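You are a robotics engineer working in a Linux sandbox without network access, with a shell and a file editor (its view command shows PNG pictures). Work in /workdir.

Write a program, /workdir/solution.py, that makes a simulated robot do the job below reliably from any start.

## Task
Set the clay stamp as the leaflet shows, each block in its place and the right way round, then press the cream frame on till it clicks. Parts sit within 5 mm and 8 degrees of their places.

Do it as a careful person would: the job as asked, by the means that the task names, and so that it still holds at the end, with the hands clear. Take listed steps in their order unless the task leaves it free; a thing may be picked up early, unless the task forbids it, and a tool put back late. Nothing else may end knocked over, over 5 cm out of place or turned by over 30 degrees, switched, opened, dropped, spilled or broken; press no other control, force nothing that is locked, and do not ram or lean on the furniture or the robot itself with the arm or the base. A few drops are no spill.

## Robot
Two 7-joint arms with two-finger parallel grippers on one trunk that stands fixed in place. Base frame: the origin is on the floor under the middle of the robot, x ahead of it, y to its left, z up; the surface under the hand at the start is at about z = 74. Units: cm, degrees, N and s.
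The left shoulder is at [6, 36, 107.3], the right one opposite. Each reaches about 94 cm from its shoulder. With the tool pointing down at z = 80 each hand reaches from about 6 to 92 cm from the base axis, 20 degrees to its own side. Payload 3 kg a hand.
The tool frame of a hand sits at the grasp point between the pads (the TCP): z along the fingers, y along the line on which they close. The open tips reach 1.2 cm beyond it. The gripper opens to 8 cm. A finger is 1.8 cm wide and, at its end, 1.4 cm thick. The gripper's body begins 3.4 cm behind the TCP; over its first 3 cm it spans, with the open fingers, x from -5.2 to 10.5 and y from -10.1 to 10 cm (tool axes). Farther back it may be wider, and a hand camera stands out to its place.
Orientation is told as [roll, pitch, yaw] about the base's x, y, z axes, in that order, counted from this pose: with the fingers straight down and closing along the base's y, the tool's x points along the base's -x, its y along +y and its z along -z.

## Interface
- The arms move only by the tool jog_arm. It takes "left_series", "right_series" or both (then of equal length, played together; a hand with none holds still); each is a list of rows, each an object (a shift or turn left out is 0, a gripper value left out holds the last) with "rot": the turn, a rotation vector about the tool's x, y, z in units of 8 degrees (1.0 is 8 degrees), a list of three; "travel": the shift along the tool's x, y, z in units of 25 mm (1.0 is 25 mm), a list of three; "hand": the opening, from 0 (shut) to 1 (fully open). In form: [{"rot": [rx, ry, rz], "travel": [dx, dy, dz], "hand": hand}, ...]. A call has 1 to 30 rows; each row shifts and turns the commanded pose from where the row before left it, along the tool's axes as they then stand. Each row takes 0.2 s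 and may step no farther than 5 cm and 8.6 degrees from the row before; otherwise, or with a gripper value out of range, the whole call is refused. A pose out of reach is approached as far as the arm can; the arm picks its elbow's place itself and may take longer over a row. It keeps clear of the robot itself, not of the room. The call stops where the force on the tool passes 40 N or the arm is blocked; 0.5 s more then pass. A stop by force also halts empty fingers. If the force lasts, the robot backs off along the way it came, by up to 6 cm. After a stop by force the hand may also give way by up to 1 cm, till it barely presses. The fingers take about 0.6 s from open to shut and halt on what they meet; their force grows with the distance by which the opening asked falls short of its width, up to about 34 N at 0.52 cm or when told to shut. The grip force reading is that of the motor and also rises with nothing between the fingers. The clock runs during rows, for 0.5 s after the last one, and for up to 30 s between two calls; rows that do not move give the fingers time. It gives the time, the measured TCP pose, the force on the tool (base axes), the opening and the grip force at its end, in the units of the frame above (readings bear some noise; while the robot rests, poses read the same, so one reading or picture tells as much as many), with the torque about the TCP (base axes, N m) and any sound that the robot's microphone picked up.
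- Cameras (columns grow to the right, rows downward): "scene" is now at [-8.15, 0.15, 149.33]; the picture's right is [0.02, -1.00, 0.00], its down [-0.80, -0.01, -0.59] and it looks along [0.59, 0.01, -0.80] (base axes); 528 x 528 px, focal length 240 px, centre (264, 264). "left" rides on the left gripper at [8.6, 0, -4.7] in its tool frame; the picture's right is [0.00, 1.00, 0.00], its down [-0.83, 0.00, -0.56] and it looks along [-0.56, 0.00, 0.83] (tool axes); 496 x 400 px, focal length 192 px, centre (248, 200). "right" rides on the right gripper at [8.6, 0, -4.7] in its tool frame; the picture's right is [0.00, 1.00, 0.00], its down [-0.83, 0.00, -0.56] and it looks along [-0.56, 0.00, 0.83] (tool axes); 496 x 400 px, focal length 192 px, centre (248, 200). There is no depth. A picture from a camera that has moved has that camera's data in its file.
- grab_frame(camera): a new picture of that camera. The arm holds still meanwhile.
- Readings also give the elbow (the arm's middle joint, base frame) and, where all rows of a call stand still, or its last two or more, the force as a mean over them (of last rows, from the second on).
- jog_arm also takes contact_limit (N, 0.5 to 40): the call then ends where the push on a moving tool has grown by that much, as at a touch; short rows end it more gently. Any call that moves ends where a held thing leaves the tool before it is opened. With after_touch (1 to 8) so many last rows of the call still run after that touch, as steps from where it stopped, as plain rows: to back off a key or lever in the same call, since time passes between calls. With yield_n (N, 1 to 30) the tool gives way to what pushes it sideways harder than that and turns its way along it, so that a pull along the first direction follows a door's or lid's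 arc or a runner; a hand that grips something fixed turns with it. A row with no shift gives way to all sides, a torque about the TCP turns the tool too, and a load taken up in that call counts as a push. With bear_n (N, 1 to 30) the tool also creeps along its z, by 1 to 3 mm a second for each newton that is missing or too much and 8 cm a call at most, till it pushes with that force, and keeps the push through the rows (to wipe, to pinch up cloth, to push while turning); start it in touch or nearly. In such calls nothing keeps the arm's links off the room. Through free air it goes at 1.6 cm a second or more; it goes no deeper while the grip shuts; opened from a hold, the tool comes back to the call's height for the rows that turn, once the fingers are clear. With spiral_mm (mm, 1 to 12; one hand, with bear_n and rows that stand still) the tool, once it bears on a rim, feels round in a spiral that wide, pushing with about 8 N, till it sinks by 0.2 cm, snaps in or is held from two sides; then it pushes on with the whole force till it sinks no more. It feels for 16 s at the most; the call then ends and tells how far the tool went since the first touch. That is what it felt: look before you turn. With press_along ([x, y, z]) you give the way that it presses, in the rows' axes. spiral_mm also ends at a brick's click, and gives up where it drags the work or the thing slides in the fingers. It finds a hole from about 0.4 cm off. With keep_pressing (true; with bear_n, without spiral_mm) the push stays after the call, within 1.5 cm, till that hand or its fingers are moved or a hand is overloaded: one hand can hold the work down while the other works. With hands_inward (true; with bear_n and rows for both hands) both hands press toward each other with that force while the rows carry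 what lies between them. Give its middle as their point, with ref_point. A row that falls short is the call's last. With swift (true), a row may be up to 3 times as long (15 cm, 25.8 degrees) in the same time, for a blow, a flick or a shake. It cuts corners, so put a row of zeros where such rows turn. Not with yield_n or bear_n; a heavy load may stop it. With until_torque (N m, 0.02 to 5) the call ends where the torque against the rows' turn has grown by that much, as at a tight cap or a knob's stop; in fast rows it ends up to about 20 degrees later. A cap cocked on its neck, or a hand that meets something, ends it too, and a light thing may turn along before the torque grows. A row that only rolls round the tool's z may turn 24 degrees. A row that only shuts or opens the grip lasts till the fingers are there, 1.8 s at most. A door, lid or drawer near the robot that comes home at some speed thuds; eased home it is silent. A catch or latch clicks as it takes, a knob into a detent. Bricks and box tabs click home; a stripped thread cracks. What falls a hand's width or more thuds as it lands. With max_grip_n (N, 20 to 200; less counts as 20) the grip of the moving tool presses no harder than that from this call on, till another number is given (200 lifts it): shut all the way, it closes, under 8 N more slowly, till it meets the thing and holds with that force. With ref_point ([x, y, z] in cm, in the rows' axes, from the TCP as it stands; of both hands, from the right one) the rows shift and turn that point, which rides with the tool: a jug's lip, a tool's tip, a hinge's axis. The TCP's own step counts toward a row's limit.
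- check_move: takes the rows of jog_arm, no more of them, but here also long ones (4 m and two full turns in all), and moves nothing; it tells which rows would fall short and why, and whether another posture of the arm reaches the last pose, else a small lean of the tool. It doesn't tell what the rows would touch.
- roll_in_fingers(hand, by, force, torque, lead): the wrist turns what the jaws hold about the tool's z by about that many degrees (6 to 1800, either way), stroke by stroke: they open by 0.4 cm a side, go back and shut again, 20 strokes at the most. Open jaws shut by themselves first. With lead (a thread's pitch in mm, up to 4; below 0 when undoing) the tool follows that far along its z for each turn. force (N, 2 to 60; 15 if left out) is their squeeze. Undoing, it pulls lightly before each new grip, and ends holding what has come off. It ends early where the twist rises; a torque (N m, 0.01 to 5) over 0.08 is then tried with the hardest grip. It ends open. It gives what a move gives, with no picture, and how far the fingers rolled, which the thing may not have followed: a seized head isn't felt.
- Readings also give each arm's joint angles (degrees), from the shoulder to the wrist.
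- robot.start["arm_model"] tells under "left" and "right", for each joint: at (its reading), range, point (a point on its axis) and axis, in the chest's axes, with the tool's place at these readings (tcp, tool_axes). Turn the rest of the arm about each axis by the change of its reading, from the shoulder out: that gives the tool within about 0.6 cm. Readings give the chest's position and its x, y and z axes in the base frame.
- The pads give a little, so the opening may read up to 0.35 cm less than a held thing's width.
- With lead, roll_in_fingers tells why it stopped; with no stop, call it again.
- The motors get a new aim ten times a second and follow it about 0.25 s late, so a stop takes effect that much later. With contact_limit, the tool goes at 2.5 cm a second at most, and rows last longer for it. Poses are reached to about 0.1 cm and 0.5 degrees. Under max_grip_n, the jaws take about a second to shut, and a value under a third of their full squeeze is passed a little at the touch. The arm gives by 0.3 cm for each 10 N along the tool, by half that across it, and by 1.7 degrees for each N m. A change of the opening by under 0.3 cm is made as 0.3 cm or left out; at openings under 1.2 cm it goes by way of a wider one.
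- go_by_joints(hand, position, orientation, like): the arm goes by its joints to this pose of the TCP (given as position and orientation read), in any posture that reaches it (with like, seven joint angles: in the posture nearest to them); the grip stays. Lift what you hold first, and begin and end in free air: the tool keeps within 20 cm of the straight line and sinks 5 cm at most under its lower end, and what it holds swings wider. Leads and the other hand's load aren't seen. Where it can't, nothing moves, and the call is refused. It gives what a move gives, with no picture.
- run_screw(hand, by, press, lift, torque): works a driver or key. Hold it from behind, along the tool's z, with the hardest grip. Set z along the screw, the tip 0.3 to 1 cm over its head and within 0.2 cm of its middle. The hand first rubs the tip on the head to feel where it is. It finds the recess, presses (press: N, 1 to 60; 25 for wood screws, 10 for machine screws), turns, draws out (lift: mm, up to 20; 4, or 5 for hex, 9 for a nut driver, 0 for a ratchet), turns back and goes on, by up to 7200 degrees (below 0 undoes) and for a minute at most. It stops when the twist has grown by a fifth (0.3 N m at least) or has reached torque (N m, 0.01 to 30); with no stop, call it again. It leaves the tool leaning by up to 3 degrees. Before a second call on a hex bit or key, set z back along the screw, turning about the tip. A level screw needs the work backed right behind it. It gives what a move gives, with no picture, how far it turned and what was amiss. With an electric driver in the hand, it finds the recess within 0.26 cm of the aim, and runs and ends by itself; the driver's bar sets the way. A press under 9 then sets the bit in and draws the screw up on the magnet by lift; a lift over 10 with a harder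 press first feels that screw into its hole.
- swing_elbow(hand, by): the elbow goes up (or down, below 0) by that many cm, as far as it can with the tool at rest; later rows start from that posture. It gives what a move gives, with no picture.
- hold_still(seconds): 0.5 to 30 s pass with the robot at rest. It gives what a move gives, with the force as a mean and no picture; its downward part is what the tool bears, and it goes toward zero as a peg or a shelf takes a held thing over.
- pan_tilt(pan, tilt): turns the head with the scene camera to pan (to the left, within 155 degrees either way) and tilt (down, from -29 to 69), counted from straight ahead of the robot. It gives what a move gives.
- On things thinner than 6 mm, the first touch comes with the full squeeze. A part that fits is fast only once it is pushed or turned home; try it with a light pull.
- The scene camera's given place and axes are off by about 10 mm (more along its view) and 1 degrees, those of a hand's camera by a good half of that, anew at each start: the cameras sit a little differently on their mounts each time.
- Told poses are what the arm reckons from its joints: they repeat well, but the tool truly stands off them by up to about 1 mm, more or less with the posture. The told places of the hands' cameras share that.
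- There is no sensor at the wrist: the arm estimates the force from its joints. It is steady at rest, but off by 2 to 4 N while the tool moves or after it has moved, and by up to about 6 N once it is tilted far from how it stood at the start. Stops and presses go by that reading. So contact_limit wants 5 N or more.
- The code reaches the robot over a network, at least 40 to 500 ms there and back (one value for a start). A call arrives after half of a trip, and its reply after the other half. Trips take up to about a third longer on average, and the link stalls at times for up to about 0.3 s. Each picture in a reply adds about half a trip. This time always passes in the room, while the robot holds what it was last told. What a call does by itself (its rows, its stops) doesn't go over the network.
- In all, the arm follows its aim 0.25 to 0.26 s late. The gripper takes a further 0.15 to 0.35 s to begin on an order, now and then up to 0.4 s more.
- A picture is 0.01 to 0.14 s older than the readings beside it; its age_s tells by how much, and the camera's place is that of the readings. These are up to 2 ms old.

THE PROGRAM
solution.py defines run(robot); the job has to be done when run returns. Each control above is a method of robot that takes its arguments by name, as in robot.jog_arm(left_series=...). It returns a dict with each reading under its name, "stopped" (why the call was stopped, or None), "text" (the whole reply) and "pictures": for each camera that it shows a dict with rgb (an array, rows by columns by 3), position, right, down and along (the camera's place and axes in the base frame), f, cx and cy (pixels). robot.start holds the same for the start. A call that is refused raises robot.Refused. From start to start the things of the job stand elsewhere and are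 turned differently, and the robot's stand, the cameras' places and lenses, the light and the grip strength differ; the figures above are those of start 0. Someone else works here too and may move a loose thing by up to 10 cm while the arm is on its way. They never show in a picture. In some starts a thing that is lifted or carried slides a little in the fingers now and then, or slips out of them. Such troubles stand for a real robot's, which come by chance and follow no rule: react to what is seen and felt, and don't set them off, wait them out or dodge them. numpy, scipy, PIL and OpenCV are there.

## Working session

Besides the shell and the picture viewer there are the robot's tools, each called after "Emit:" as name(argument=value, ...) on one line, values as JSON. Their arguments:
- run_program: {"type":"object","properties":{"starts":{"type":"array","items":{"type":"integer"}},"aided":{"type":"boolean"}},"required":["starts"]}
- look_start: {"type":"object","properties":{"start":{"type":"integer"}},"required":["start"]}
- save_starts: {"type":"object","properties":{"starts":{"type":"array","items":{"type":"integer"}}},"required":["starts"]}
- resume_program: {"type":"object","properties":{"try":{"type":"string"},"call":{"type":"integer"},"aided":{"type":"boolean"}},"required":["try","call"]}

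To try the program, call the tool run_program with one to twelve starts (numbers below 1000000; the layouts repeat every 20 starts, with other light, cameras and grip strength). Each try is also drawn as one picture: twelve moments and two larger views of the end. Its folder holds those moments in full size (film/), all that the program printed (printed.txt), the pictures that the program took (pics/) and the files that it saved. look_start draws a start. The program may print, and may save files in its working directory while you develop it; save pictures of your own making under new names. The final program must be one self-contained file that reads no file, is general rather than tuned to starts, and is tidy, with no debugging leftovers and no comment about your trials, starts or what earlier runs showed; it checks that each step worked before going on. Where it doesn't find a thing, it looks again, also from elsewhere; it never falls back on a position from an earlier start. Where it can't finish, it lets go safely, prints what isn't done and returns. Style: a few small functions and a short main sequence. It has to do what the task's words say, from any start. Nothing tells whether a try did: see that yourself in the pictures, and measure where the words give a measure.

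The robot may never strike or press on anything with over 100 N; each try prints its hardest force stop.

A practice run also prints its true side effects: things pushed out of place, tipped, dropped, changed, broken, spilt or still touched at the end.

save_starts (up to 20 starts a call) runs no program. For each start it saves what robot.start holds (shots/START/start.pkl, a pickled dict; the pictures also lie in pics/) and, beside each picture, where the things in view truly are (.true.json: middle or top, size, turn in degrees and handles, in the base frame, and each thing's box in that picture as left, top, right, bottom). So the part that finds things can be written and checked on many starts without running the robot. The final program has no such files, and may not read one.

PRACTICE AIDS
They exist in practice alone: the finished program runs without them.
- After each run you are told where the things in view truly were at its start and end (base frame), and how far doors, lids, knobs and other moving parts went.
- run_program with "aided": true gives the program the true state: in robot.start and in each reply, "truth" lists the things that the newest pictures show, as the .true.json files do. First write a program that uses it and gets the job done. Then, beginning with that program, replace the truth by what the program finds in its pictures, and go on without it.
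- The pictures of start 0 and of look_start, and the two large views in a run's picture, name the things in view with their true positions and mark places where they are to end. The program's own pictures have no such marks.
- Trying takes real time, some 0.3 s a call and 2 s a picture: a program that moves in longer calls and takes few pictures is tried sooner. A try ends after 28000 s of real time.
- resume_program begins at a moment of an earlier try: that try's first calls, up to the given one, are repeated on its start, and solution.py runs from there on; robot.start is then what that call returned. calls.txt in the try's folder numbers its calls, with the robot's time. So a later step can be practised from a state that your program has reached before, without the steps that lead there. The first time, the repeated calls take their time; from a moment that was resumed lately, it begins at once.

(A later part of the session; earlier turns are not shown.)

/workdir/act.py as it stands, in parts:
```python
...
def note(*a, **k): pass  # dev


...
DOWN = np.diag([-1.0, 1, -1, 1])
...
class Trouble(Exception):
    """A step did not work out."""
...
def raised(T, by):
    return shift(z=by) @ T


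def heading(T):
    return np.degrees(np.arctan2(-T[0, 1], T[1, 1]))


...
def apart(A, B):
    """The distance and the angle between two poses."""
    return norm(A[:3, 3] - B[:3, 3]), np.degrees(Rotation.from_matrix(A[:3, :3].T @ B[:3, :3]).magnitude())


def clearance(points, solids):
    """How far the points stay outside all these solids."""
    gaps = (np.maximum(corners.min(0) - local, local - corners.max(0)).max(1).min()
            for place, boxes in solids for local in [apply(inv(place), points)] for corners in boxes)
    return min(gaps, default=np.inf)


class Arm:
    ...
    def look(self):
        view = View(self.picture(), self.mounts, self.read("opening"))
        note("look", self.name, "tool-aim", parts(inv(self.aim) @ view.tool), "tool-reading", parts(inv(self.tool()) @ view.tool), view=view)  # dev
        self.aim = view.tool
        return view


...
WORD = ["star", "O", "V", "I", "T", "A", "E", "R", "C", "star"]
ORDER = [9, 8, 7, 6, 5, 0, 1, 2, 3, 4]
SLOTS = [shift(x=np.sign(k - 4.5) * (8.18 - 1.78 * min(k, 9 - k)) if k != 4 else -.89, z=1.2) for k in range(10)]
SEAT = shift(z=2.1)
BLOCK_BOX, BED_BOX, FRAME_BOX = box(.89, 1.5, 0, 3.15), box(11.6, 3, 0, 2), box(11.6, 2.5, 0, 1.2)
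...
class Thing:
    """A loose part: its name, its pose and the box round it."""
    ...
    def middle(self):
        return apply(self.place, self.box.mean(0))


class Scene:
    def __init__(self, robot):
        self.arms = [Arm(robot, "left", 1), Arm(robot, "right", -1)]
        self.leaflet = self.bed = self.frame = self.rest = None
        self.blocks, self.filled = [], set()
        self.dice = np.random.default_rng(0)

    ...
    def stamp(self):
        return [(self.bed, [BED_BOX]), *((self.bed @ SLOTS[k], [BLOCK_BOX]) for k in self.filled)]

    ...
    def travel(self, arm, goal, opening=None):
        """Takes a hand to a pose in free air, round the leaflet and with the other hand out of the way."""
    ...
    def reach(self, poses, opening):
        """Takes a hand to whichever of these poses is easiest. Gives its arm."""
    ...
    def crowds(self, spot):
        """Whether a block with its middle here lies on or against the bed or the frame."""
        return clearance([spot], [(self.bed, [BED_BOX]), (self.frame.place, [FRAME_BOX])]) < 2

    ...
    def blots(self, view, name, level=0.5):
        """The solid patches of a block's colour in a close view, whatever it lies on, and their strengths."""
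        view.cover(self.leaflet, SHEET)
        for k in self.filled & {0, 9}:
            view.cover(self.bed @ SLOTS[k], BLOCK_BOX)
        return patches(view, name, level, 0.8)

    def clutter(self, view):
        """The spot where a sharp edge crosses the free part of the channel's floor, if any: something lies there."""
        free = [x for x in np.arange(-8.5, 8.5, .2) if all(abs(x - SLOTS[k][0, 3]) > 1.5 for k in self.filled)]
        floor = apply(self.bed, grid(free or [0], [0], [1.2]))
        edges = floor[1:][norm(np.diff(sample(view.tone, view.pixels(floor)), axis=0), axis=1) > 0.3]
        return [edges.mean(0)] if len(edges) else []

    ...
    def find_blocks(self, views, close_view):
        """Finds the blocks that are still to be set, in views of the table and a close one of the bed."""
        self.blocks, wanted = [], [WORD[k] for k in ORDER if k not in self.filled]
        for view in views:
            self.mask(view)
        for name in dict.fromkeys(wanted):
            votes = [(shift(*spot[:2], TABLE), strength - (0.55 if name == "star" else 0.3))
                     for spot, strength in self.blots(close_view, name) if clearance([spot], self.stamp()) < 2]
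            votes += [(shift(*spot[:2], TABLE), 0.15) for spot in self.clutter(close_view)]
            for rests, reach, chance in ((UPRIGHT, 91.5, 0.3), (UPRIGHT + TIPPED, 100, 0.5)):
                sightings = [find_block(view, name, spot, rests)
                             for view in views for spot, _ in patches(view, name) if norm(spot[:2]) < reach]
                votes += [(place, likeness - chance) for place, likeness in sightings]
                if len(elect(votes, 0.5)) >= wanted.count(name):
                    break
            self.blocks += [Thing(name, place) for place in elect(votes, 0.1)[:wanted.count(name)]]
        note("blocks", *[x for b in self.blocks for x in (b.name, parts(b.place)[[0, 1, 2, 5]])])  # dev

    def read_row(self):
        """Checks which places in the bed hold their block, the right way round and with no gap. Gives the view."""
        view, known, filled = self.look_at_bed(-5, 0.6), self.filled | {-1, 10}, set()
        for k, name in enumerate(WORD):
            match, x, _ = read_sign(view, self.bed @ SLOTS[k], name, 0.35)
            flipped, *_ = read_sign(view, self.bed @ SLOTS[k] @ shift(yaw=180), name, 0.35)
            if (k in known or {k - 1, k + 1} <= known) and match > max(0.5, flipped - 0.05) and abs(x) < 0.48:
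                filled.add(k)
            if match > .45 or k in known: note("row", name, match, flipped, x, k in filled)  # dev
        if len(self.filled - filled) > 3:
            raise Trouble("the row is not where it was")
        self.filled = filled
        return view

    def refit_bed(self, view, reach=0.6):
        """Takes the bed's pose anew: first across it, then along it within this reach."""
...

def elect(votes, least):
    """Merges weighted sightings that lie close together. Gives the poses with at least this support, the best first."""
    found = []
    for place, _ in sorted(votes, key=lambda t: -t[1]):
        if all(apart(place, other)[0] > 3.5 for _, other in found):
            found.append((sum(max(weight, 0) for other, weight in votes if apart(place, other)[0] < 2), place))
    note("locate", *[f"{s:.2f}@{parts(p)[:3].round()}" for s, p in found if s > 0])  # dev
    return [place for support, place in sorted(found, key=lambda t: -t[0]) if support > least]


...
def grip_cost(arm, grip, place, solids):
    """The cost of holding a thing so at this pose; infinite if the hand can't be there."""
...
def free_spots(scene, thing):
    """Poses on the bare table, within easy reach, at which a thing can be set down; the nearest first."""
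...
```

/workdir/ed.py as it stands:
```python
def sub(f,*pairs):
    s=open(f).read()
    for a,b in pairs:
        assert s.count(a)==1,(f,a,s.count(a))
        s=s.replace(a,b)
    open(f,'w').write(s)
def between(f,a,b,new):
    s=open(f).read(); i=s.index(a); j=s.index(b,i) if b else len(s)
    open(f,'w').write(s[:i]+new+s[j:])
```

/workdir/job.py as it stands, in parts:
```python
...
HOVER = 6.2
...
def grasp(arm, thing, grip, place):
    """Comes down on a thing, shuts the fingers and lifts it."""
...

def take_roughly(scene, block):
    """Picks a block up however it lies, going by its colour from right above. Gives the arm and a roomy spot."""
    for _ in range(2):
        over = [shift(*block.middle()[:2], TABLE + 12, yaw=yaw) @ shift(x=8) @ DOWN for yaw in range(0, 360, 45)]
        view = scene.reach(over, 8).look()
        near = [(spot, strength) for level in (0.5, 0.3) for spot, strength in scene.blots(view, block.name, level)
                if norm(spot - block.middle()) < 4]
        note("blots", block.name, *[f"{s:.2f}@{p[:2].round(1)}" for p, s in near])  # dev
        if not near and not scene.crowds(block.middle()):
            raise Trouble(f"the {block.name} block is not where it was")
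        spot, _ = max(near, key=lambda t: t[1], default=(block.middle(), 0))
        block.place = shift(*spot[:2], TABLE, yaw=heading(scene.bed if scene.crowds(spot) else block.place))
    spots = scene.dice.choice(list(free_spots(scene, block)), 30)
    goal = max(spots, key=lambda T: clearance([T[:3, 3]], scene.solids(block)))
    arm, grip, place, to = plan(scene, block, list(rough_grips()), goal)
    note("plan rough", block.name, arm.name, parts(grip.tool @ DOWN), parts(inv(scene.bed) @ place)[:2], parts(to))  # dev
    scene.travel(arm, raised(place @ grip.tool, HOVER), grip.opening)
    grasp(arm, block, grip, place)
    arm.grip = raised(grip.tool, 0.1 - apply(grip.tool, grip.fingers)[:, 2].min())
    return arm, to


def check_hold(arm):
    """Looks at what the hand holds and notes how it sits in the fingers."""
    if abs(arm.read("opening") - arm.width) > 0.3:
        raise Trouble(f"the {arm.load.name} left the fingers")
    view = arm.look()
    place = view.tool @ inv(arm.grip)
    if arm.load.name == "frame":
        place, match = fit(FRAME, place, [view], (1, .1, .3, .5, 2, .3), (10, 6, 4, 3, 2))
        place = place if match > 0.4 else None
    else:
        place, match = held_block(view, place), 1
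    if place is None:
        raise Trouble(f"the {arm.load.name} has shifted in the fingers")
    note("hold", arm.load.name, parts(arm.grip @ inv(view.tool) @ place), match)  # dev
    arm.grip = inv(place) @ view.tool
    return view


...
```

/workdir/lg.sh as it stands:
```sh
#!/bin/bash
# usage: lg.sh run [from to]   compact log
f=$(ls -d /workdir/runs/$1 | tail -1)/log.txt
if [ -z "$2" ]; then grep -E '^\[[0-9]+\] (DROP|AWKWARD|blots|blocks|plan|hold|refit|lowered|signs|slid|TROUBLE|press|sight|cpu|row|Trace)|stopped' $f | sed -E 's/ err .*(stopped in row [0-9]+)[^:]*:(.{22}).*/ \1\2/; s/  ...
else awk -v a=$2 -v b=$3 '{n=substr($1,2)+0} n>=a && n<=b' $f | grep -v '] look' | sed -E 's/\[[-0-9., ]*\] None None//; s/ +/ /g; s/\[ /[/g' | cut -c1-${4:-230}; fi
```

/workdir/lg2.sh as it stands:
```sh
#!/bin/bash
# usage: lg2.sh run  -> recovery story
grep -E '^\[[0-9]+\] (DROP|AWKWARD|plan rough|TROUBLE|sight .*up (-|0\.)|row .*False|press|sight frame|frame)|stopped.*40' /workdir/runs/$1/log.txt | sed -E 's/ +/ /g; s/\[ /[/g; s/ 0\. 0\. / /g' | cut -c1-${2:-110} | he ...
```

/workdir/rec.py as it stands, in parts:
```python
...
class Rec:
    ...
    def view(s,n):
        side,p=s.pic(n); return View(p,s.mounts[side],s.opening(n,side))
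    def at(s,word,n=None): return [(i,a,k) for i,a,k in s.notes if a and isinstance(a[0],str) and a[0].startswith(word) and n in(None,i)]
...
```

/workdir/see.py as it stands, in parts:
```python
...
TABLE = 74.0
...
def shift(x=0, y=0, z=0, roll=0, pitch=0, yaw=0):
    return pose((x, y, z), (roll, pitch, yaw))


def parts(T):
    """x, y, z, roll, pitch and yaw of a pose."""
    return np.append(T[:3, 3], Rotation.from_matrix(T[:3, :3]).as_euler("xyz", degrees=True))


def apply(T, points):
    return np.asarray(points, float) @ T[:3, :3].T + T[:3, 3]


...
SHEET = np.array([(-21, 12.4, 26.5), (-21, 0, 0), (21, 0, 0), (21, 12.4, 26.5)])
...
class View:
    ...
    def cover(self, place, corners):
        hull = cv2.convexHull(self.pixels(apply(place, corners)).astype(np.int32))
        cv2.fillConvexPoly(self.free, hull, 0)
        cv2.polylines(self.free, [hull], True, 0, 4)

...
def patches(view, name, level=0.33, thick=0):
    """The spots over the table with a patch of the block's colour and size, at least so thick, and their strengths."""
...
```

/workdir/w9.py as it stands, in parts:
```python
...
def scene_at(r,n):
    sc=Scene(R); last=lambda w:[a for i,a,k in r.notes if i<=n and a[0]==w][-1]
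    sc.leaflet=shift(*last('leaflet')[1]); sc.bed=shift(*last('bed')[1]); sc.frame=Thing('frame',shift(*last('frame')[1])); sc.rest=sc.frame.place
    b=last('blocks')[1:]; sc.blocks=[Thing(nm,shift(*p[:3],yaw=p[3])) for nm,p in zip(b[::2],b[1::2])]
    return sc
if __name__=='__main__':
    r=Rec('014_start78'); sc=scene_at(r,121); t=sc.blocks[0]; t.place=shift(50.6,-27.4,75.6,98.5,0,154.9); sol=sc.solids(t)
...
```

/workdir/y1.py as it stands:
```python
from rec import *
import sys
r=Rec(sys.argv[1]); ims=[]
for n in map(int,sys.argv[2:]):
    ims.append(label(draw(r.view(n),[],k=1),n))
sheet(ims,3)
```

View /workdir/tmp/a.png

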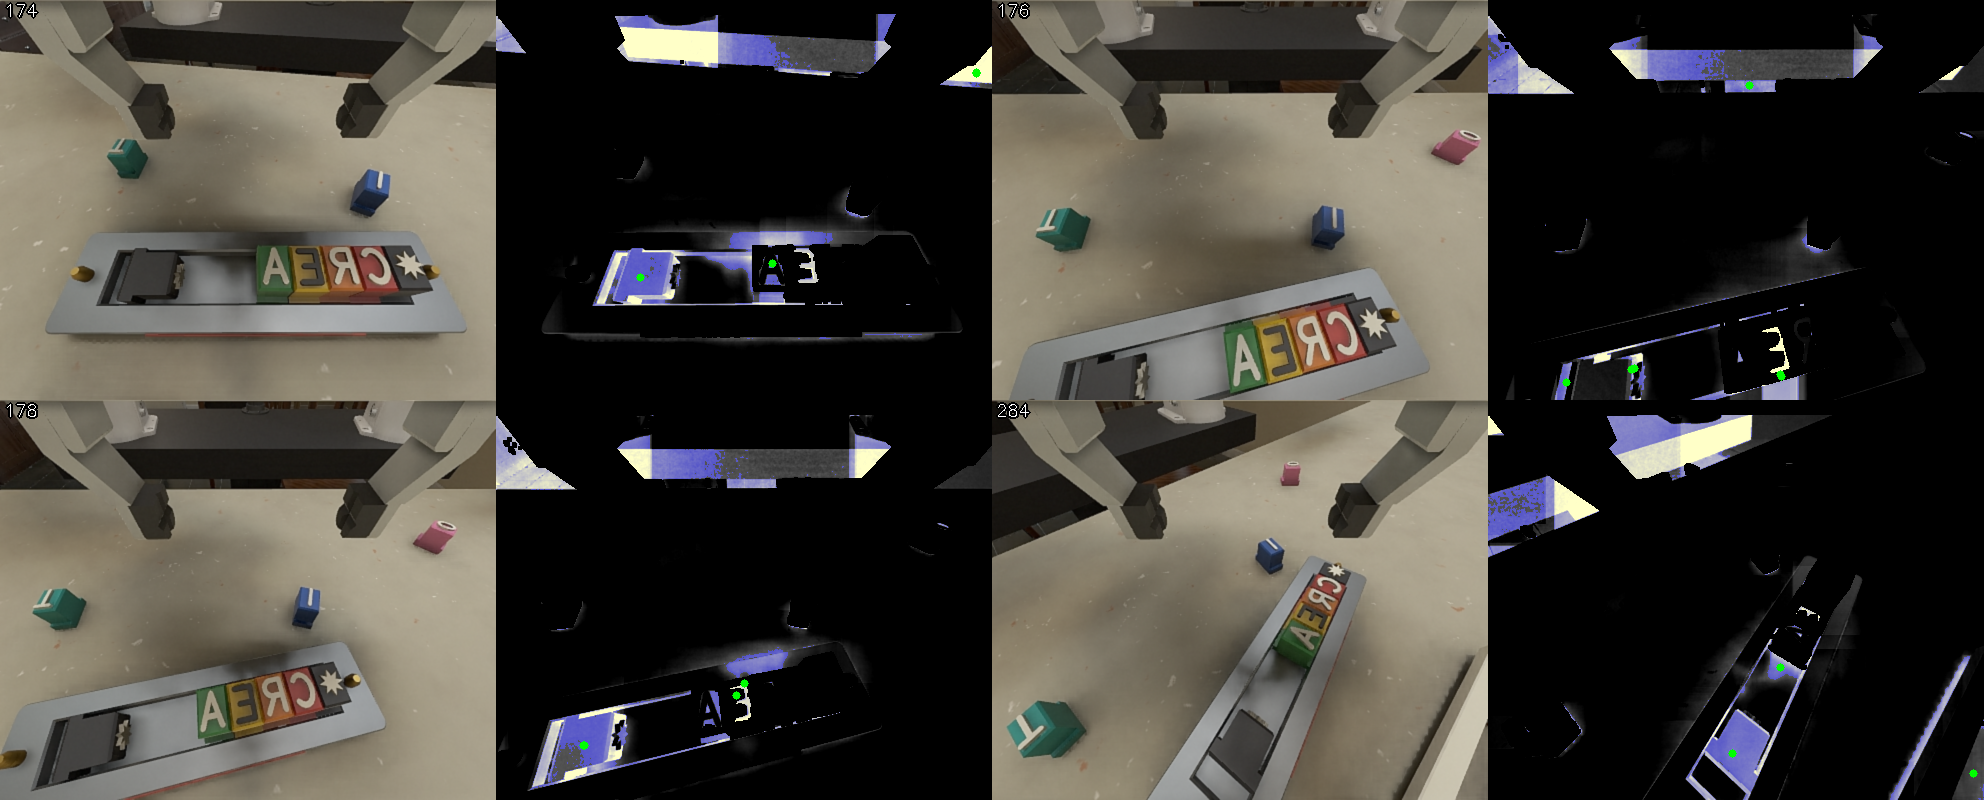

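```bash
cd /workdir && cat > a2.py <<'E'
from w9 import *
import glob,os,sys
from multiprocessing import Pool
def one(d):
    name=os.path.basename(d)
    try: r=Rec(name)
    except Exception as e: return []
    out=[]
    rows={}
    for i,a,k in r.at('row'): rows.setdefault(i,[]).append(a)
    for n,l in rows.items():
        try: sc=scene_at(r,n+0)
        except Exception: continue
        got=[a[1] for a in l if a[-1]]
        if len(got)==10 or not got: continue
        filled=set()
        for nm in got:
            if nm=='star': filled.add(9 if 9 not in filled else 0)
            else: filled.add(WORD.index(nm))
        if {0,9}<=filled and len(sys.argv)<2: continue
        sc.filled=filled
        try: v=r.view(n); sc.refit_bed(v,2)
        except Exception: continue
        res=[]
        for cov in ({0,9},{0,6,9},set(range(10))):
            v=r.view(n); v.cover(sc.leaflet,SHEET)
            for k in filled&cov: v.cover(sc.bed@SLOTS[k],BLOCK_BOX)
            res.append([(tuple(apply(inv(sc.bed),p)[:2].round(1).tolist()),round(float(s),2)) for p,s in patches(v,'star',.5,.8) if clearance([p],sc.stamp())<2])
        cl=[apply(inv(sc.bed),p)[0].round(1) for p in sc.clutter(v)]
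        out.append((name,n,len(filled),res,cl))
    return out
if __name__=='__main__':
    ds=[d for d in sorted(glob.glob('runs/0[12][0-9]_*')) if os.path.basename(d)>='015']
    with Pool(4) as p:
        al=[x for o in p.map(one,ds) for x in o]
    print(len(al))
    for x in al:
        if any(x[3]) or x[4]: print(*x)
E
nproc; time python a2.py all 2>&1 | cut -c1-230 | head -120
```

```text
2
153
015_start92 198 9 [[((-1.4, -2.0), 0.58), ((3.8, 2.5), 1.3)], [((-1.7, -2.0), 0.58)], [((-1.2, -2.2), 0.57)]] []
019_start63 203 3 [[((3.4, 4.0), 1.39)], [((3.4, 4.0), 1.39)], [((3.4, 4.0), 1.39)]] []
019_start63 265 4 [[], [], []] [np.float64(-0.1)]
019_start63 298 4 [[((1.1, 1.9), 0.62)], [((1.0, 1.9), 0.63)], [((1.0, 1.9), 0.63)]] []
019_start63 397 5 [[((4.6, -2.6), 0.66)], [], []] []
019_start63 445 6 [[((4.4, -1.5), 0.77)], [], []] []
019_start63 509 7 [[((-0.8, 0.2), 0.67)], [((-0.8, 0.2), 0.67)], [((-0.9, 0.2), 0.68)]] [np.float64(-2.3)]
019_start65 123 1 [[((0.6, 2.1), 0.61)], [((0.6, 2.1), 0.61)], [((0.6, 2.1), 0.61)]] [np.float64(6.5)]
019_start65 444 1 [[((1.1, 2.0), 0.58)], [((1.1, 2.0), 0.58)], [((1.1, 2.0), 0.58)]] []
019_start73 223 1 [[], [], []] [np.float64(4.9)]
019_start73 265 1 [[], [], []] [np.float64(4.9)]
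019_start73 755 8 [[((-0.0, -0.1), 0.88)], [((-0.0, -0.1), 0.88)], []] [np.float64(-1.7)]
019_start73 817 9 [[((-0.7, -0.3), 0.88)], [((-0.7, -0.3), 0.88)], [((-0.8, -0.3), 0.9)]] []
019_start78 121 1 [[], [], []] [np.float64(5.5)]
020_start65 125 1 [[((1.4, 2.2), 0.58)], [((1.4, 2.2), 0.58)], [((1.4, 2.2), 0.58)]] [np.float64(6.5)]
020_start65 194 2 [[((2.6, 1.5), 0.59)], [((2.6, 1.5), 0.59)], [((2.5, 1.5), 0.59)]] []
020_start70 124 1 [[((1.3, 2.2), 0.73)], [((1.3, 2.2), 0.73)], [((1.3, 2.2), 0.73)]] []
020_start70 189 2 [[((0.6, 2.0), 0.76)], [((0.6, 2.0), 0.76)], [((0.6, 2.0), 0.76)]] []
020_start70 226 2 [[((0.8, 2.2), 0.71)], [((0.8, 2.2), 0.71)], [((0.8, 2.2), 0.71)]] []
020_start70 260 2 [[((0.6, 2.2), 0.71)], [((0.6, 2.2), 0.71)], [((0.6, 2.2), 0.71)]] []
020_start70 313 3 [[((1.0, 2.2), 0.66)], [((1.0, 2.2), 0.66)], [((0.9, 2.2), 0.66)]] []
020_start70 387 4 [[((0.2, 2.1), 0.71)], [((-1.0, 2.2), 0.69)], [((-1.0, 2.2), 0.69)]] [np.float64(-4.3)]
020_start70 486 5 [[], [], [((-2.7, 1.8), 0.63)]] [np.float64(-4.6)]
020_start70 511 5 [[], [], [((-3.7, 1.5), 0.63)]] [np.float64(-4.9)]
020_start70 536 5 [[((-1.3, 0.9), 0.67), ((3.8, 1.5), 0.88)], [((-1.4, 1.0), 0.66)], [((-3.0, 1.3), 0.63)]] [np.float64(-5.4)]
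020_start70 561 5 [[], [], [((-3.6, 1.1), 0.64)]] [np.float64(-5.1)]
020_start78 105 1 [[], [], []] [np.float64(5.1)]
020_start78 167 2 [[((6.4, 2.2), 0.55)], [((6.4, 2.2), 0.55)], [((6.4, 2.3), 0.55)]] [np.float64(3.3)]
021_start63 206 2 [[((4.8, -0.4), 0.9)], [((4.8, -0.4), 0.9)], [((4.7, -0.4), 0.88)]] [np.float64(1.7)]
021_start63 425 3 [[((1.8, 1.2), 0.88), ((6.3, -2.7), 0.58)], [((1.8, 1.2), 0.88), ((6.3, -2.7), 0.58)], [((1.8, 1.2), 0.88)]] [np.float64(1.0)]
021_start63 502 4 [[((4.2, -1.6), 0.68)], [((0.1, -1.8), 0.66)], [((0.1, -1.8), 0.66)]] [np.float64(0.4)]
021_start63 631 6 [[], [], []] [np.float64(-6.1)]
021_start63 739 8 [[((-0.4, -0.6), 1.08)], [((-0.4, -0.6), 1.08)], [((-0.6, -0.5), 1.1)]] [np.float64(-2.8)]
021_start63 801 9 [[((-0.5, -0.6), 0.85)], [((-0.5, -0.6), 0.85)], [((-0.8, -0.4), 0.87)]] []
021_start65 182 2 [[((7.1, -2.8), 0.62)], [((7.1, -2.8), 0.62)], []] [np.float64(3.7)]
021_start65 247 3 [[((6.9, -2.9), 0.69)], [((6.9, -2.9), 0.69)], []] []
021_start65 339 4 [[((2.6, 3.3), 0.83), ((6.8, -2.9), 0.72)], [((2.7, 3.3), 0.83), ((6.8, -2.9), 0.72)], [((2.7, 3.3), 0.83)]] []
021_start65 402 5 [[((-6.6, 0.1), 0.82), ((6.7, -2.9), 0.69)], [((-6.6, 0.1), 0.82), ((6.7, -2.9), 0.69)], [((-6.6, 0.1), 0.82)]] []
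021_start65 483 6 [[((6.9, -2.9), 0.7)], [((6.9, -2.9), 0.7)], []] []
021_start65 563 7 [[((4.1, -1.2), 1.5), ((6.0, -3.0), 0.75)], [((6.0, -3.0), 0.75)], []] [np.float64(-3.8)]
021_start65 882 8 [[((6.7, -2.9), 0.68)], [((6.8, -2.9), 0.68)], []] []
021_start65 957 9 [[((-0.8, -0.1), 1.01), ((6.8, -2.9), 0.67)], [((-0.8, -0.1), 1.01), ((6.9, -2.9), 0.67)], [((-0.8, -0.1), 1.01)]] []
021_start70 131 1 [[((0.7, 2.1), 0.69)], [((0.7, 2.1), 0.69)], [((0.7, 2.1), 0.69)]] [np.float64(5.4)]
021_start70 182 1 [[((0.2, 2.2), 0.7)], [((0.2, 2.2), 0.7)], [((0.2, 2.2), 0.7)]] []
021_start70 235 2 [[((0.6, 2.1), 0.71)], [((0.6, 2.1), 0.71)], [((0.6, 2.1), 0.71)]] [np.float64(4.1)]
021_start70 302 3 [[((-2.1, 2.3), 0.65)], [((-2.1, 2.3), 0.65)], [((-2.1, 2.3), 0.65)]] []
021_start70 350 1 [[((0.9, 2.1), 0.72)], [((0.9, 2.1), 0.72)], [((0.9, 2.1), 0.72)]] [np.float64(5.1)]
021_start70 399 1 [[((0.2, 2.3), 0.71)], [((0.2, 2.3), 0.71)], [((0.2, 2.3), 0.71)]] []
021_start70 505 4 [[((1.3, 1.9), 0.69)], [((0.1, 1.9), 0.64)], [((0.1, 1.9), 0.64)]] []
021_start70 550 5 [[((0.9, 1.3), 0.71)], [((0.1, 1.2), 0.65)], [((-1.0, 1.7), 0.62)]] []
021_start70 579 5 [[((1.0, 1.3), 0.71)], [((-0.0, 1.3), 0.66)], [((-1.1, 1.6), 0.62)]] []
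021_start70 608 4 [[((1.3, 1.2), 0.71)], [((1.3, 1.2), 0.71)], [((-0.9, 1.5), 0.61)]] [np.float64(2.9)]
021_start70 646 5 [[((1.3, 1.3), 0.71)], [((0.1, 1.2), 0.67)], [((-0.9, 1.6), 0.61)]] []
021_start78 105 1 [[((5.6, 1.0), 0.91)], [((5.6, 1.0), 0.91)], [((5.6, 1.0), 0.91)]] [np.float64(5.7)]
021_start78 182 2 [[((6.5, 2.2), 0.61)], [((6.5, 2.2), 0.61)], [((6.5, 2.2), 0.6)]] [np.float64(3.3)]
021_start78 376 4 [[((1.0, 1.1), 0.99)], [((0.9, 1.1), 0.98)], [((0.9, 1.1), 0.98)]] []
021_start78 472 5 [[((-7.7, -0.5), 0.77)], [((-7.7, -0.5), 0.77)], [((-7.7, -0.5), 0.77)]] [np.float64(-6.4)]
021_start78 668 7 [[((-2.5, -0.3), 0.73)], [((-2.5, -0.3), 0.73)], [((-2.5, -0.3), 0.73)]] [np.float64(-2.5)]
021_start78 794 9 [[((-1.2, -0.7), 0.8)], [((-1.2, -0.7), 0.8)], [((-0.9, -0.1), 0.79)]] []
022_start61 108 4 [[((0.2, -1.0), 0.75), ((3.6, -2.7), 0.83)], [((0.1, -1.0), 0.75)], [((0.1, -1.0), 0.75)]] []
022_start61 158 4 [[((0.0, -0.8), 0.74), ((3.5, -2.8), 0.84)], [((-0.1, -0.8), 0.74)], [((-0.1, -0.8), 0.74)]] []
022_start62 289 2 [[((-9.9, -1.2), 1.0), ((9.0, -0.3), 1.16)], [((-9.9, -1.2), 1.0), ((9.0, -0.3), 1.16)], [((-9.9, -1.2), 1.0), ((9.0, -0.3), 1.16)]] [np.float64(-3.1)]
022_start62 371 2 [[], [], []] [np.float64(-1.1)]
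022_start62 472 3 [[], [], []] [np.float64(3.3)]
022_start67 137 5 [[((-8.6, -0.5), 1.05), ((3.9, -1.1), 1.48)], [((-8.6, -0.5), 1.05)], [((-8.6, -0.5), 1.05)]] [np.float64(-7.0)]
022_start67 170 5 [[((-8.5, -0.8), 1.06), ((3.9, -1.5), 0.75), ((7.9, -2.8), 0.55)], [((-8.5, -0.8), 1.06), ((7.9, -2.8), 0.55)], [((-8.5, -0.8), 1.06)]] [np.float64(-7.0)]
022_start67 248 5 [[((3.9, -1.5), 1.32)], [], []] []
022_start76 129 5 [[((3.9, -2.3), 0.65)], [((4.1, -3.6), 0.61)], [((3.9, -3.6), 0.61)]] []
022_start76 176 6 [[((3.8, -2.2), 0.62)], [], []] []
022_start76 643 5 [[((4.0, -3.2), 0.63)], [], []] []
023_start61 225 7 [[], [], []] [np.float64(-3.0)]
023_start61 325 6 [[((2.6, 4.2), 0.7)], [((0.1, 3.4), 0.66)], []] []
023_start64 161 5 [[], [], []] [np.float64(-0.5)]
026_start111 186 5 [[((3.7, 0.7), 1.14)], [], []] []
026_start112 73 1 [[((-0.1, 1.3), 0.71)], [((-0.1, 1.3), 0.71)], [((-0.1, 1.3), 0.71)]] []
027_start125 246 9 [[((-0.4, 0.7), 1.11), ((4.4, 1.9), 0.88)], [((-0.5, 0.7), 1.11)], [((-1.0, 0.7), 1.11)]] []
027_start133 141 4 [[((4.1, -0.5), 1.71)], [], []] []
028_start146 174 6 [[((-6.4, 0.8), 0.72)], [((-6.4, 0.8), 0.72)], [((-6.4, 0.8), 0.72)]] []
028_start150 174 5 [[((-7.2, 0.1), 0.62), ((1.5, 0.9), 0.82)], [((-7.2, 0.1), 0.62), ((0.3, 0.9), 0.77)], [((-7.2, 0.1), 0.62), ((-0.9, 1.7), 0.72)]] [np.float64(-5.0)]
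028_start150 212 5 [[((1.7, 1.2), 0.81), ((-7.1, -0.0), 0.65)], [((1.2, -0.8), 0.71), ((-7.1, -0.0), 0.65), ((0.1, 1.8), 0.79)], [((-7.1, -0.0), 0.65), ((-0.8, 1.7), 0.7)]] [np.float64(-5.1)]
028_start150 245 5 [[((-7.2, 0.0), 0.65), ((1.1, 1.4), 0.77)], [((-7.2, 0.0), 0.65), ((-0.1, 1.3), 0.73)], [((-7.2, 0.0), 0.65), ((-1.4, 1.8), 0.67)]] [np.float64(-5.0)]
028_start150 279 5 [[((1.4, 1.1), 0.78), ((-7.1, 0.0), 0.64)], [((0.1, 1.1), 0.74), ((-7.1, 0.0), 0.64)], [((-7.1, 0.0), 0.64), ((-1.2, 1.8), 0.7)]] [np.float64(-5.6)]
028_start150 312 5 [[((1.7, 1.0), 0.81), ((-7.2, 0.0), 0.62)], [((-7.2, 0.0), 0.62), ((-0.1, 1.9), 0.74)], [((-7.2, 0.0), 0.62), ((-1.0, 1.9), 0.66)]] [np.float64(-5.1)]
028_start150 343 5 [[((-7.2, 0.1), 0.68), ((1.5, 1.1), 0.76)], [((-7.2, 0.1), 0.68), ((0.2, 1.0), 0.72)], [((-7.2, 0.1), 0.68), ((-1.0, 1.7), 0.67)]] [np.float64(-5.1)]
028_start150 377 5 [[((-7.2, 0.1), 0.6)], [((-7.2, 0.1), 0.6), ((-0.1, 1.9), 0.73)], [((-7.2, 0.1), 0.6), ((-1.0, 1.9), 0.67)]] [np.float64(-5.0)]
028_start150 407 5 [[((1.6, 1.1), 0.76), ((-7.2, 0.1), 0.63)], [((0.3, 1.1), 0.73), ((-7.2, 0.1), 0.63)], [((-7.2, 0.1), 0.63), ((-1.0, 1.8), 0.68)]] [np.float64(-5.1)]
028_start150 441 5 [[((1.6, 1.2), 0.78), ((-7.2, 0.0), 0.75)], [((0.3, 1.2), 0.73), ((-7.2, 0.0), 0.75)], [((-7.2, 0.0), 0.75), ((-1.0, 1.8), 0.67)]] [np.float64(-5.0)]
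028_start150 474 5 [[((1.7, 1.1), 0.79), ((-7.2, 0.1), 0.61)], [((0.3, 1.0), 0.76), ((-7.2, 0.1), 0.61)], [((-7.2, 0.1), 0.61), ((-0.9, 1.8), 0.67)]] [np.float64(-5.0)]
028_start150 508 5 [[((1.4, 1.2), 0.79), ((-7.2, 0.0), 0.6)], [((0.2, 1.1), 0.72), ((-7.2, 0.0), 0.6)], [((-7.2, 0.0), 0.6), ((-1.0, 1.8), 0.64)]] [np.float64(-5.1)]
028_start150 539 5 [[((1.5, 1.1), 0.78), ((-7.1, 0.0), 0.65)], [((0.2, 1.0), 0.73), ((-7.1, 0.0), 0.65)], [((-7.1, 0.0), 0.65), ((-1.0, 1.7), 0.67)]] [np.float64(-4.9)]
028_start150 577 5 [[((1.6, 1.1), 0.81), ((-7.1, 0.0), 0.61)], [((0.3, 1.0), 0.75), ((-7.1, 0.0), 0.61)], [((-7.1, 0.0), 0.61), ((-0.9, 1.8), 0.7)]] [np.float64(-4.9)]
028_start150 609 5 [[((-7.2, 0.0), 0.66)], [((0.2, 1.2), 0.74), ((-7.2, 0.0), 0.66)], [((-7.2, 0.0), 0.66), ((-1.1, 1.7), 0.67)]] [np.float64(-5.0)]
028_start158 232 7 [[((3.4, -2.9), 0.56)], [], []] []
real	0m27.595s
user	0m50.653s
sys	0m1.697s
```

```bash
cd /workdir && for f in see act job; do cp $f.py tmp/${f}_028.py; done && python - <<'E'
from ed import *
sub('act.py',
("""        self.blocks, self.filled = [], set()
        self.dice""","""        self.blocks, self.filled, self.tried = [], set(), []
        self.dice"""),
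("""        for k in self.filled & {0, 9}:
""","""        for k in self.filled & DARK:
"""),
("""ORDER = [9, 8, 7, 6, 5, 0, 1, 2, 3, 4]
""","""ORDER = [9, 8, 7, 6, 5, 0, 1, 2, 3, 4]
DARK = {k for k, name in enumerate(WORD) if name in ("star", "E")}
"""),
("""            self.blocks += [Thing(name, place) for place in elect(votes, 0.1)[:wanted.count(name)]]
""","""            self.blocks += [Thing(name, place) for place in elect(votes, 0.1, self.tried)[:wanted.count(name)]]
"""),
("""def elect(votes, least):
    \"\"\"Merges weighted sightings that lie close together. Gives the poses with at least this support, the best first.\"\"\"
""","""def elect(votes, least, tried=()):
    \"\"\"Merges weighted sightings that lie close together. Gives the poses with at least this support, the best first;
    one that has been tried before counts for less.\"\"\"
"""),
("""    return [place for support, place in sorted(found, key=lambda t: -t[0]) if support > least]
""","""    found.sort(key=lambda t: -t[0] / 2 ** sum(apart(t[1], other)[0] < 2.5 for other in tried))
    return [place for support, place in found if support > least]
"""))
between('job.py','def take_roughly','def check_hold','''def spot_from_above(scene, block):
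    """Takes a block's spot anew, going by its colour from right above."""
    over = [shift(*block.middle()[:2], TABLE + 12, yaw=yaw) @ shift(x=8) @ DOWN for yaw in range(0, 360, 45)]
    view = scene.reach(over, 8).look()
    near = [(spot, strength - distance / 10) for level in (0.5, 0.3)
            for spot, strength in scene.blots(view, block.name, level)
            for distance in [norm(spot - block.middle())] if distance < 4]
    note("blots", block.name, *[f"{s:.2f}@{p[:2].round(1)}" for p, s in near])  # dev
    if not near and not scene.crowds(block.middle()):
        raise Trouble(f"the {block.name} block is not where it was")
    spot, _ = max(near, key=lambda t: t[1], default=(block.middle(), 0))
    block.place = shift(*spot[:2], TABLE, yaw=heading(scene.bed if scene.crowds(spot) else block.place))


def take_roughly(scene, block):
    """Picks a block up however it lies. Gives the arm and a roomy spot to set it down at."""
    scene.tried.append(block.place)
    for _ in range(2):
        spot_from_above(scene, block)
    solids = scene.solids(block)
    cost, arm, grip = min(((grip_cost(arm, grip, block.place, solids) + scene.dice.random(), arm, grip)
                           for grip in rough_grips() for arm in scene.arms), key=lambda t: t[0])
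    if cost == np.inf:
        raise Trouble(f"no hand can reach the {block.name}")
    spots = scene.dice.choice(list(free_spots(scene, block)), 60)
    to = max(spots, key=lambda T: clearance([T[:3, 3]], solids) - grip_cost(arm, grip, T, solids))
    note("plan rough", block.name, arm.name, parts(grip.tool @ DOWN), parts(inv(scene.bed) @ block.place)[:2], parts(to))  # dev
    scene.travel(arm, raised(block.place @ grip.tool, HOVER), grip.opening)
    grasp(arm, block, grip, block.place)
    arm.grip = raised(grip.tool, 0.1 - apply(grip.tool, grip.fingers)[:, 2].min())
    return arm, to


''')
E
sed -n '/^def spot_from_above/,/^def check_hold/p' job.py; cat ed.py; cat build.py
```

```text
def spot_from_above(scene, block):
    """Takes a block's spot anew, going by its colour from right above."""
    over = [shift(*block.middle()[:2], TABLE + 12, yaw=yaw) @ shift(x=8) @ DOWN for yaw in range(0, 360, 45)]
    view = scene.reach(over, 8).look()
    near = [(spot, strength - distance / 10) for level in (0.5, 0.3)
            for spot, strength in scene.blots(view, block.name, level)
            for distance in [norm(spot - block.middle())] if distance < 4]
    note("blots", block.name, *[f"{s:.2f}@{p[:2].round(1)}" for p, s in near])  # dev
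    if not near and not scene.crowds(block.middle()):
        raise Trouble(f"the {block.name} block is not where it was")
    spot, _ = max(near, key=lambda t: t[1], default=(block.middle(), 0))
    block.place = shift(*spot[:2], TABLE, yaw=heading(scene.bed if scene.crowds(spot) else block.place))


def take_roughly(scene, block):
    """Picks a block up however it lies. Gives the arm and a roomy spot to set it down at."""
    scene.tried.append(block.place)
    for _ in range(2):
        spot_from_above(scene, block)
    solids = scene.solids(block)
    cost, arm, grip = min(((grip_cost(arm, grip, block.place, solids) + scene.dice.random(), arm, grip)
                           for grip in rough_grips() for arm in scene.arms), key=lambda t: t[0])
    if cost == np.inf:
        raise Trouble(f"no hand can reach the {block.name}")
    spots = scene.dice.choice(list(free_spots(scene, block)), 60)
    to = max(spots, key=lambda T: clearance([T[:3, 3]], solids) - grip_cost(arm, grip, T, solids))
    note("plan rough", block.name, arm.name, parts(grip.tool @ DOWN), parts(inv(scene.bed) @ block.place)[:2], parts(to))  # dev
    scene.travel(arm, raised(block.place @ grip.tool, HOVER), grip.opening)
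    grasp(arm, block, grip, block.place)
    arm.grip = raised(grip.tool, 0.1 - apply(grip.tool, grip.fingers)[:, 2].min())
    return arm, to


def check_hold(arm):
def sub(f,*pairs):
    s=open(f).read()
    for a,b in pairs:
        assert s.count(a)==1,(f,a,s.count(a))
        s=s.replace(a,b)
    open(f,'w').write(s)
def between(f,a,b,new):
    s=open(f).read(); i=s.index(a); j=s.index(b,i) if b else len(s)
    open(f,'w').write(s[:i]+new+s[j:])
import sys, re
dev = 'final' not in sys.argv
out = []
for f in ('see.py', 'act.py', 'job.py'):
    for line in open(f).read().splitlines():
        if line.endswith('# dev') and (not dev or line.startswith(('from ', 'def note'))): continue
        out.append(line)
text = '\n'.join(out) + '\n' + (open('devtail.py').read() if dev else '')
if 'drop' in sys.argv:   # python build.py drop NAME...
    text = re.sub(r'ATTEMPTS = \d+', 'ATTEMPTS = 26', text).replace('print("Looking afresh:", trouble)', 'pass') + open('devdrop.py').read().replace('__ONLY__', repr(sys.argv[sys.argv.index('drop') + 1:]))
if 'resume' in sys.argv:   # python build.py resume RUN: the row is full, bed and rest as in that run
    from rec import Rec
    r = Rec(sys.argv[sys.argv.index('resume') + 1])
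    text = re.sub(r'ATTEMPTS = \d+', 'ATTEMPTS = 5', text) + f'''
_init = Scene.__init__
def _again(self, robot):
    _init(self, robot); self.filled = set(range(10)); self.bed = shift(*{r.at('bed')[0][1][1].tolist()}); self.rest = shift(*{r.at('frame')[0][1][1].tolist()})
Scene.__init__ = _again
'''
open('solution.py', 'w').write(text); compile(text, 'solution.py', 'exec'); print(len(text.splitlines()), 'lines', 'dev' if dev else 'final')
```

```bash
cd /workdir && cat > a3.py <<'E'
import glob,re,collections,numpy as np,os
d=collections.defaultdict(list)
for f in sorted(glob.glob('runs/02[1-8]_*/log.txt')):
    for l in open(f):
        m=re.match(r'\[(\d+)\] row (\w+) ([\d.-]+) ([\d.-]+) .*(True|False)',l)
        if m: d[m[2],m[5]].append((float(m[3]),f.split('/')[1],m[1]))
for k in sorted(d):
    v=sorted(d[k]); print(k,len(v), v[:4] if k[1]=='True' else v[-6:])
E
python a3.py; python build.py
```

```text
('A', 'False') 10 [(0.82, '028_start150', '170'), (0.86, '022_start76', '343'), (0.86, '022_start76', '380'), (0.88, '022_start72', '301'), (0.88, '022_start72', '336'), (0.92, '021_start63', '502')]
('A', 'True') 110 [(0.68, '022_start62', '210'), (0.81, '021_start78', '585'), (0.82, '021_start78', '794'), (0.83, '021_start78', '472')]
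('C', 'False') 11 [(0.76, '021_start65', '598'), (0.76, '021_start70', '350'), (0.79, '022_start76', '380'), (0.82, '022_start76', '343'), (0.84, '022_start72', '336'), (0.9, '022_start72', '301')]
('C', 'True') 137 [(0.73, '028_start154', '171'), (0.74, '021_start70', '608'), (0.74, '028_start150', '174'), (0.74, '028_start150', '212')]
('E', 'False') 19 [(0.62, '028_start150', '170'), (0.65, '022_start76', '343'), (0.67, '021_start70', '608'), (0.67, '022_start72', '301'), (0.69, '022_start76', '380'), (0.71, '021_start65', '598')]
('E', 'True') 116 [(0.56, '027_start125', '246'), (0.62, '022_start76', '229'), (0.63, '027_start120', '175'), (0.63, '028_start150', '377')]
('I', 'False') 12 [(0.9, '022_start72', '336'), (0.9, '022_start72', '417'), (0.9, '022_start76', '380'), (0.92, '022_start72', '301'), (0.93, '021_start63', '739'), (0.96, '022_start62', '289')]
('I', 'True') 62 [(0.85, '028_start150', '720'), (0.86, '026_start112', '205'), (0.87, '022_start62', '179'), (0.88, '023_start67', '238')]
('O', 'False') 12 [(0.71, '022_start76', '343'), (0.73, '022_start76', '380'), (0.74, '022_start72', '301'), (0.75, '022_start72', '417'), (0.76, '022_start72', '336'), (0.82, '022_start62', '289')]
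('O', 'True') 69 [(0.65, '028_start150', '720'), (0.67, '026_start101', '189'), (0.67, '027_start120', '210'), (0.68, '022_start67', '351')]
('R', 'False') 12 [(0.73, '021_start70', '350'), (0.76, '022_start76', '343'), (0.76, '022_start76', '380'), (0.79, '021_start65', '182'), (0.8, '022_start72', '336'), (0.83, '022_start72', '301')]
('R', 'True') 128 [(0.5, '022_start62', '210'), (0.68, '028_start150', '174'), (0.68, '028_start150', '212'), (0.68, '028_start150', '343')]
('T', 'False') 9 [(0.46, '027_start125', '246'), (0.8, '022_start72', '417'), (0.81, '022_start72', '301'), (0.83, '022_start72', '336'), (0.88, '022_start76', '380'), (0.9, '022_start76', '343')]
('T', 'True') 62 [(0.6, '022_start62', '210'), (0.77, '026_start112', '205'), (0.77, '028_start150', '720'), (0.8, '022_start68', '202')]
('V', 'False') 12 [(0.84, '022_start72', '336'), (0.88, '022_start72', '301'), (0.88, '022_start76', '343'), (0.89, '022_start76', '380'), (0.91, '021_start65', '563'), (0.93, '022_start62', '289')]
('V', 'True') 65 [(0.8, '026_start112', '205'), (0.84, '022_start72', '204'), (0.85, '025_start72', '53'), (0.85, '028_start150', '720')]
('star', 'False') 143 [(0.74, '021_start65', '598'), (0.77, '028_start150', '170'), (0.82, '021_start65', '598'), (0.88, '021_start65', '60'), (0.89, '021_start63', '56'), (0.93, '022_start62', '289')]
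('star', 'True') 223 [(0.51, '022_start62', '210'), (0.75, '026_start111', '130'), (0.75, '027_start125', '246'), (0.76, '026_start111', '260')]
1207 lines dev
```

```bash
cd /workdir && python - <<'E'
from ed import *
sub('act.py',("""            if (k in known or {k - 1, k + 1} <= known) and match > max(0.5, flipped - 0.05) and abs(x) < 0.48:
""","""            least = max(0.6 if name == "star" else 0.5, flipped - 0.05)
            if (k in known or {k - 1, k + 1} <= known) and match > least and abs(x) < 0.48:
"""))
sub('build.py',("self.filled = set(range(10));","self.filled = set({[int(c) for c in (sys.argv[-1] if sys.argv[-1].isdigit() else '0123456789')]});"))
E
python build.py resume 028_start150 056789; tail -5 solution.py; sed -n 148,153p runs/028_start150/calls.txt | cut -c1-150
```

```text
1213 lines dev

_init = Scene.__init__
def _again(self, robot):
    _init(self, robot); self.filled = set([0, 5, 6, 7, 8, 9]); self.bed = shift(*[68.73655499353181, -6.491306035929888, 74.0, 0.0, 0.0, 100.93589861430458]); self.rest = shift(*[80.26403248063922, -5.702436905544717, 75.23583927904497, -0.4391612614767475, 0.22770885748233247, 83.87779548083299])
Scene.__init__ = _again
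148 301.3 s jog_arm
149 302.6 s jog_arm
150 304.1 s jog_arm
151 308.3 s jog_arm
152 310.6 s jog_arm
153 310.8 s grab_frame
```

Emit:
resume_program(try="028_start150", call=151)

```text
start 150: the program ran to its end; ended at 770 s after 226 calls; force stops 0; side effects: none; picture: runs/029_start150/film.png
truly, at the start (base frame, cm): steel stamp bed middle [68.8, -6.6, 75.6], turned 101.0 degrees; star block middle [78.0, 10.3, 75.6], turned 123.0 degrees; letter block middle [55.9, -32.6, 75.6], turned 124.0 degrees; letter block middle [62.8, 21.3, 75.6], turned 119.0 degrees; letter block middle [75.1, -24.5, 75.6], turned -112.0 degrees; letter block middle [76.4, 20.5, 75.6], turned -64.0 degrees; letter block middle [60.0, -20.6, 75.6], turned -82.0 degrees; letter block middle [60.1, 2.0, 75.6], turned -105.0 degrees; letter block middle [81.8, -22.2, 75.6], turned -138.0 degrees; letter block middle [51.9, 21.6, 75.6], turned -45.0 degrees; star block middle [76.1, -33.5, 75.6], turned -54.0 degrees; keeper frame middle [80.4, -5.9, 75.8], turned 84.0 degrees
truly, at the end (base frame, cm): steel stamp bed middle [69.0, -6.4, 75.6], turned 100.0 degrees; star block middle [70.4, -14.5, 76.8], turned 100.0 degrees; letter block middle [67.8, -0.1, 76.8], turned 100.0 degrees; letter block middle [68.1, -1.9, 76.8], turned 100.0 degrees; letter block middle [68.5, -3.6, 76.8], turned 100.0 degrees; letter block middle [68.8, -5.3, 76.8], turned 100.0 degrees; letter block middle [69.1, -7.2, 76.8], turned 101.0 degrees; letter block middle [69.5, -9.3, 76.8], turned -79.0 degrees; letter block middle [69.8, -11.0, 76.8], turned 101.0 degrees; letter block middle [70.1, -12.7, 76.8], turned -80.0 degrees; star block middle [67.5,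 1.6, 76.8], turned -80.0 degrees; keeper frame middle [69.0, -6.4, 76.7], turned 100.0 degrees
Looking afresh: the fingers missed the star
Looking afresh: stopped in row 4 (right hand): the held thing left the tool; the commanded pose is now the measured one
Looking afresh: the row is not where it was
```

```bash
cd /workdir && ./lg2.sh 029_start150 150 60
```

```text
[17] frame [80.32 -5.64 75.16 -0.52 -0.14 84.29]
[19] row star 0.49 0.49 0.05 False
[23] plan rough star right [-0.28 0.28 3.6 -45. ] [0.3 0.96] [58. -40. 74. -33.85]
[29] TROUBLE the fingers missed the star
[48] frame [80.34 -5.65 75.17 -0.72 -0.11 84.17]
[50] row star 0.49 0.48 0.10 False
[54] plan rough star right [0. 0. 3.6 0. ] [-7.17 -0.11] [54. -40. 74. 55.82]
[65] sight star 0.79@[53.6 -40.3 74.9] up 0.0 56 0.40@[54.1 -39.6 74. ] up 1.0 57
[67] sight star 0.48@[53.6 -40.3 74.9] up 0.0 56 0.24@[54.1 -39.6 74. ] up 1.0 56
[85] TROUBLE stopped in row 4 (right hand): the held thing left the tool; the commanded pose is now the measured one
[104] frame [80.3 -5.66 75.19 -0.61 -0.07 84.16]
[106] row star 0.49 0.48 0.10 False
[180] row star 0.78 0.77 -0.55 False
[180] row O 0.65 0.64 -0.60 False
[180] row V 0.85 0.40 -0.60 False
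[180] row I 0.85 0.85 -0.60 False
[180] row E 0.65 0.34 -0.60 False
[180] row R 0.70 0.55 -0.55 False
[180] row C 0.73 0.57 -0.55 False
[180] row star 0.77 0.77 -0.55 False
[180] TROUBLE the row is not where it was
[205] frame [80.33 -5.66 75.14 -0.51 -0. 84.15]
[211] sight frame [80.41 -5.88 75.18 0.42 0.11 84.62] 0.83
[213] sight frame [80.43 -5.88 75.17 0.97 0.02 84.67] 0.81
[222] press True 77.52
```

```bash
cd /workdir && ./lg.sh 029_start150 105 210 150 | grep -E "refit|slid|bed|hold" | cut -c1-110; python y1.py 029_start150 180 207 209
```

```text
[106] refit bed [0.01 0. 0. 0. 0. 0.1 ] 0.77
[114] hold star [0.01 0. -0.32 0. -0.26 0. ] 1
[114] refit bed [-0.07 0.03 0. 0. 0. 0.18] 0.80
[117] slid 0 [-0.02 0.05 0.17 0.1 0.24 -0.1 ]
[127] hold O [-0.02 0. 0.03 0. 0.34 0. ] 1
[127] refit bed [0.02 -0.04 0. 0. 0. 0.04] 0.73
[130] slid 1 [-0.01 0.05 0.17 0.1 0.24 0.06]
[140] hold V [0. 0. 0.04 0. -0.11 -0. ] 1
[140] refit bed [0.01 -0.05 0. 0. 0. -0.5 ] 0.85
[145] slid 2 [-0.1 0.1 0.19 0.1 -0.01 -0.14]
[155] hold I [-0.02 0. 0.11 0. 0.36 -0. ] 1
[155] refit bed [0.01 -0.04 0. 0. 0. 0.22] 0.73
[160] slid 3 [-0.15 0.09 0.13 -0. 0.06 0.04]
[172] hold T [-0.03 0. -0.34 0. 0.56 -0. ] 1
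[172] refit bed [0.05 0.02 0. 0. 0. -0.01] 0.73
[180] refit bed [0.54 0.08 0. 0. 0. -0.06] 0.67
[207] refit bed [-0.67 0. 0. 0. 0. 0.03] 0.79
[209] refit bed [0.01 -0.01 0. 0. 0. 0.04] 0.73
```

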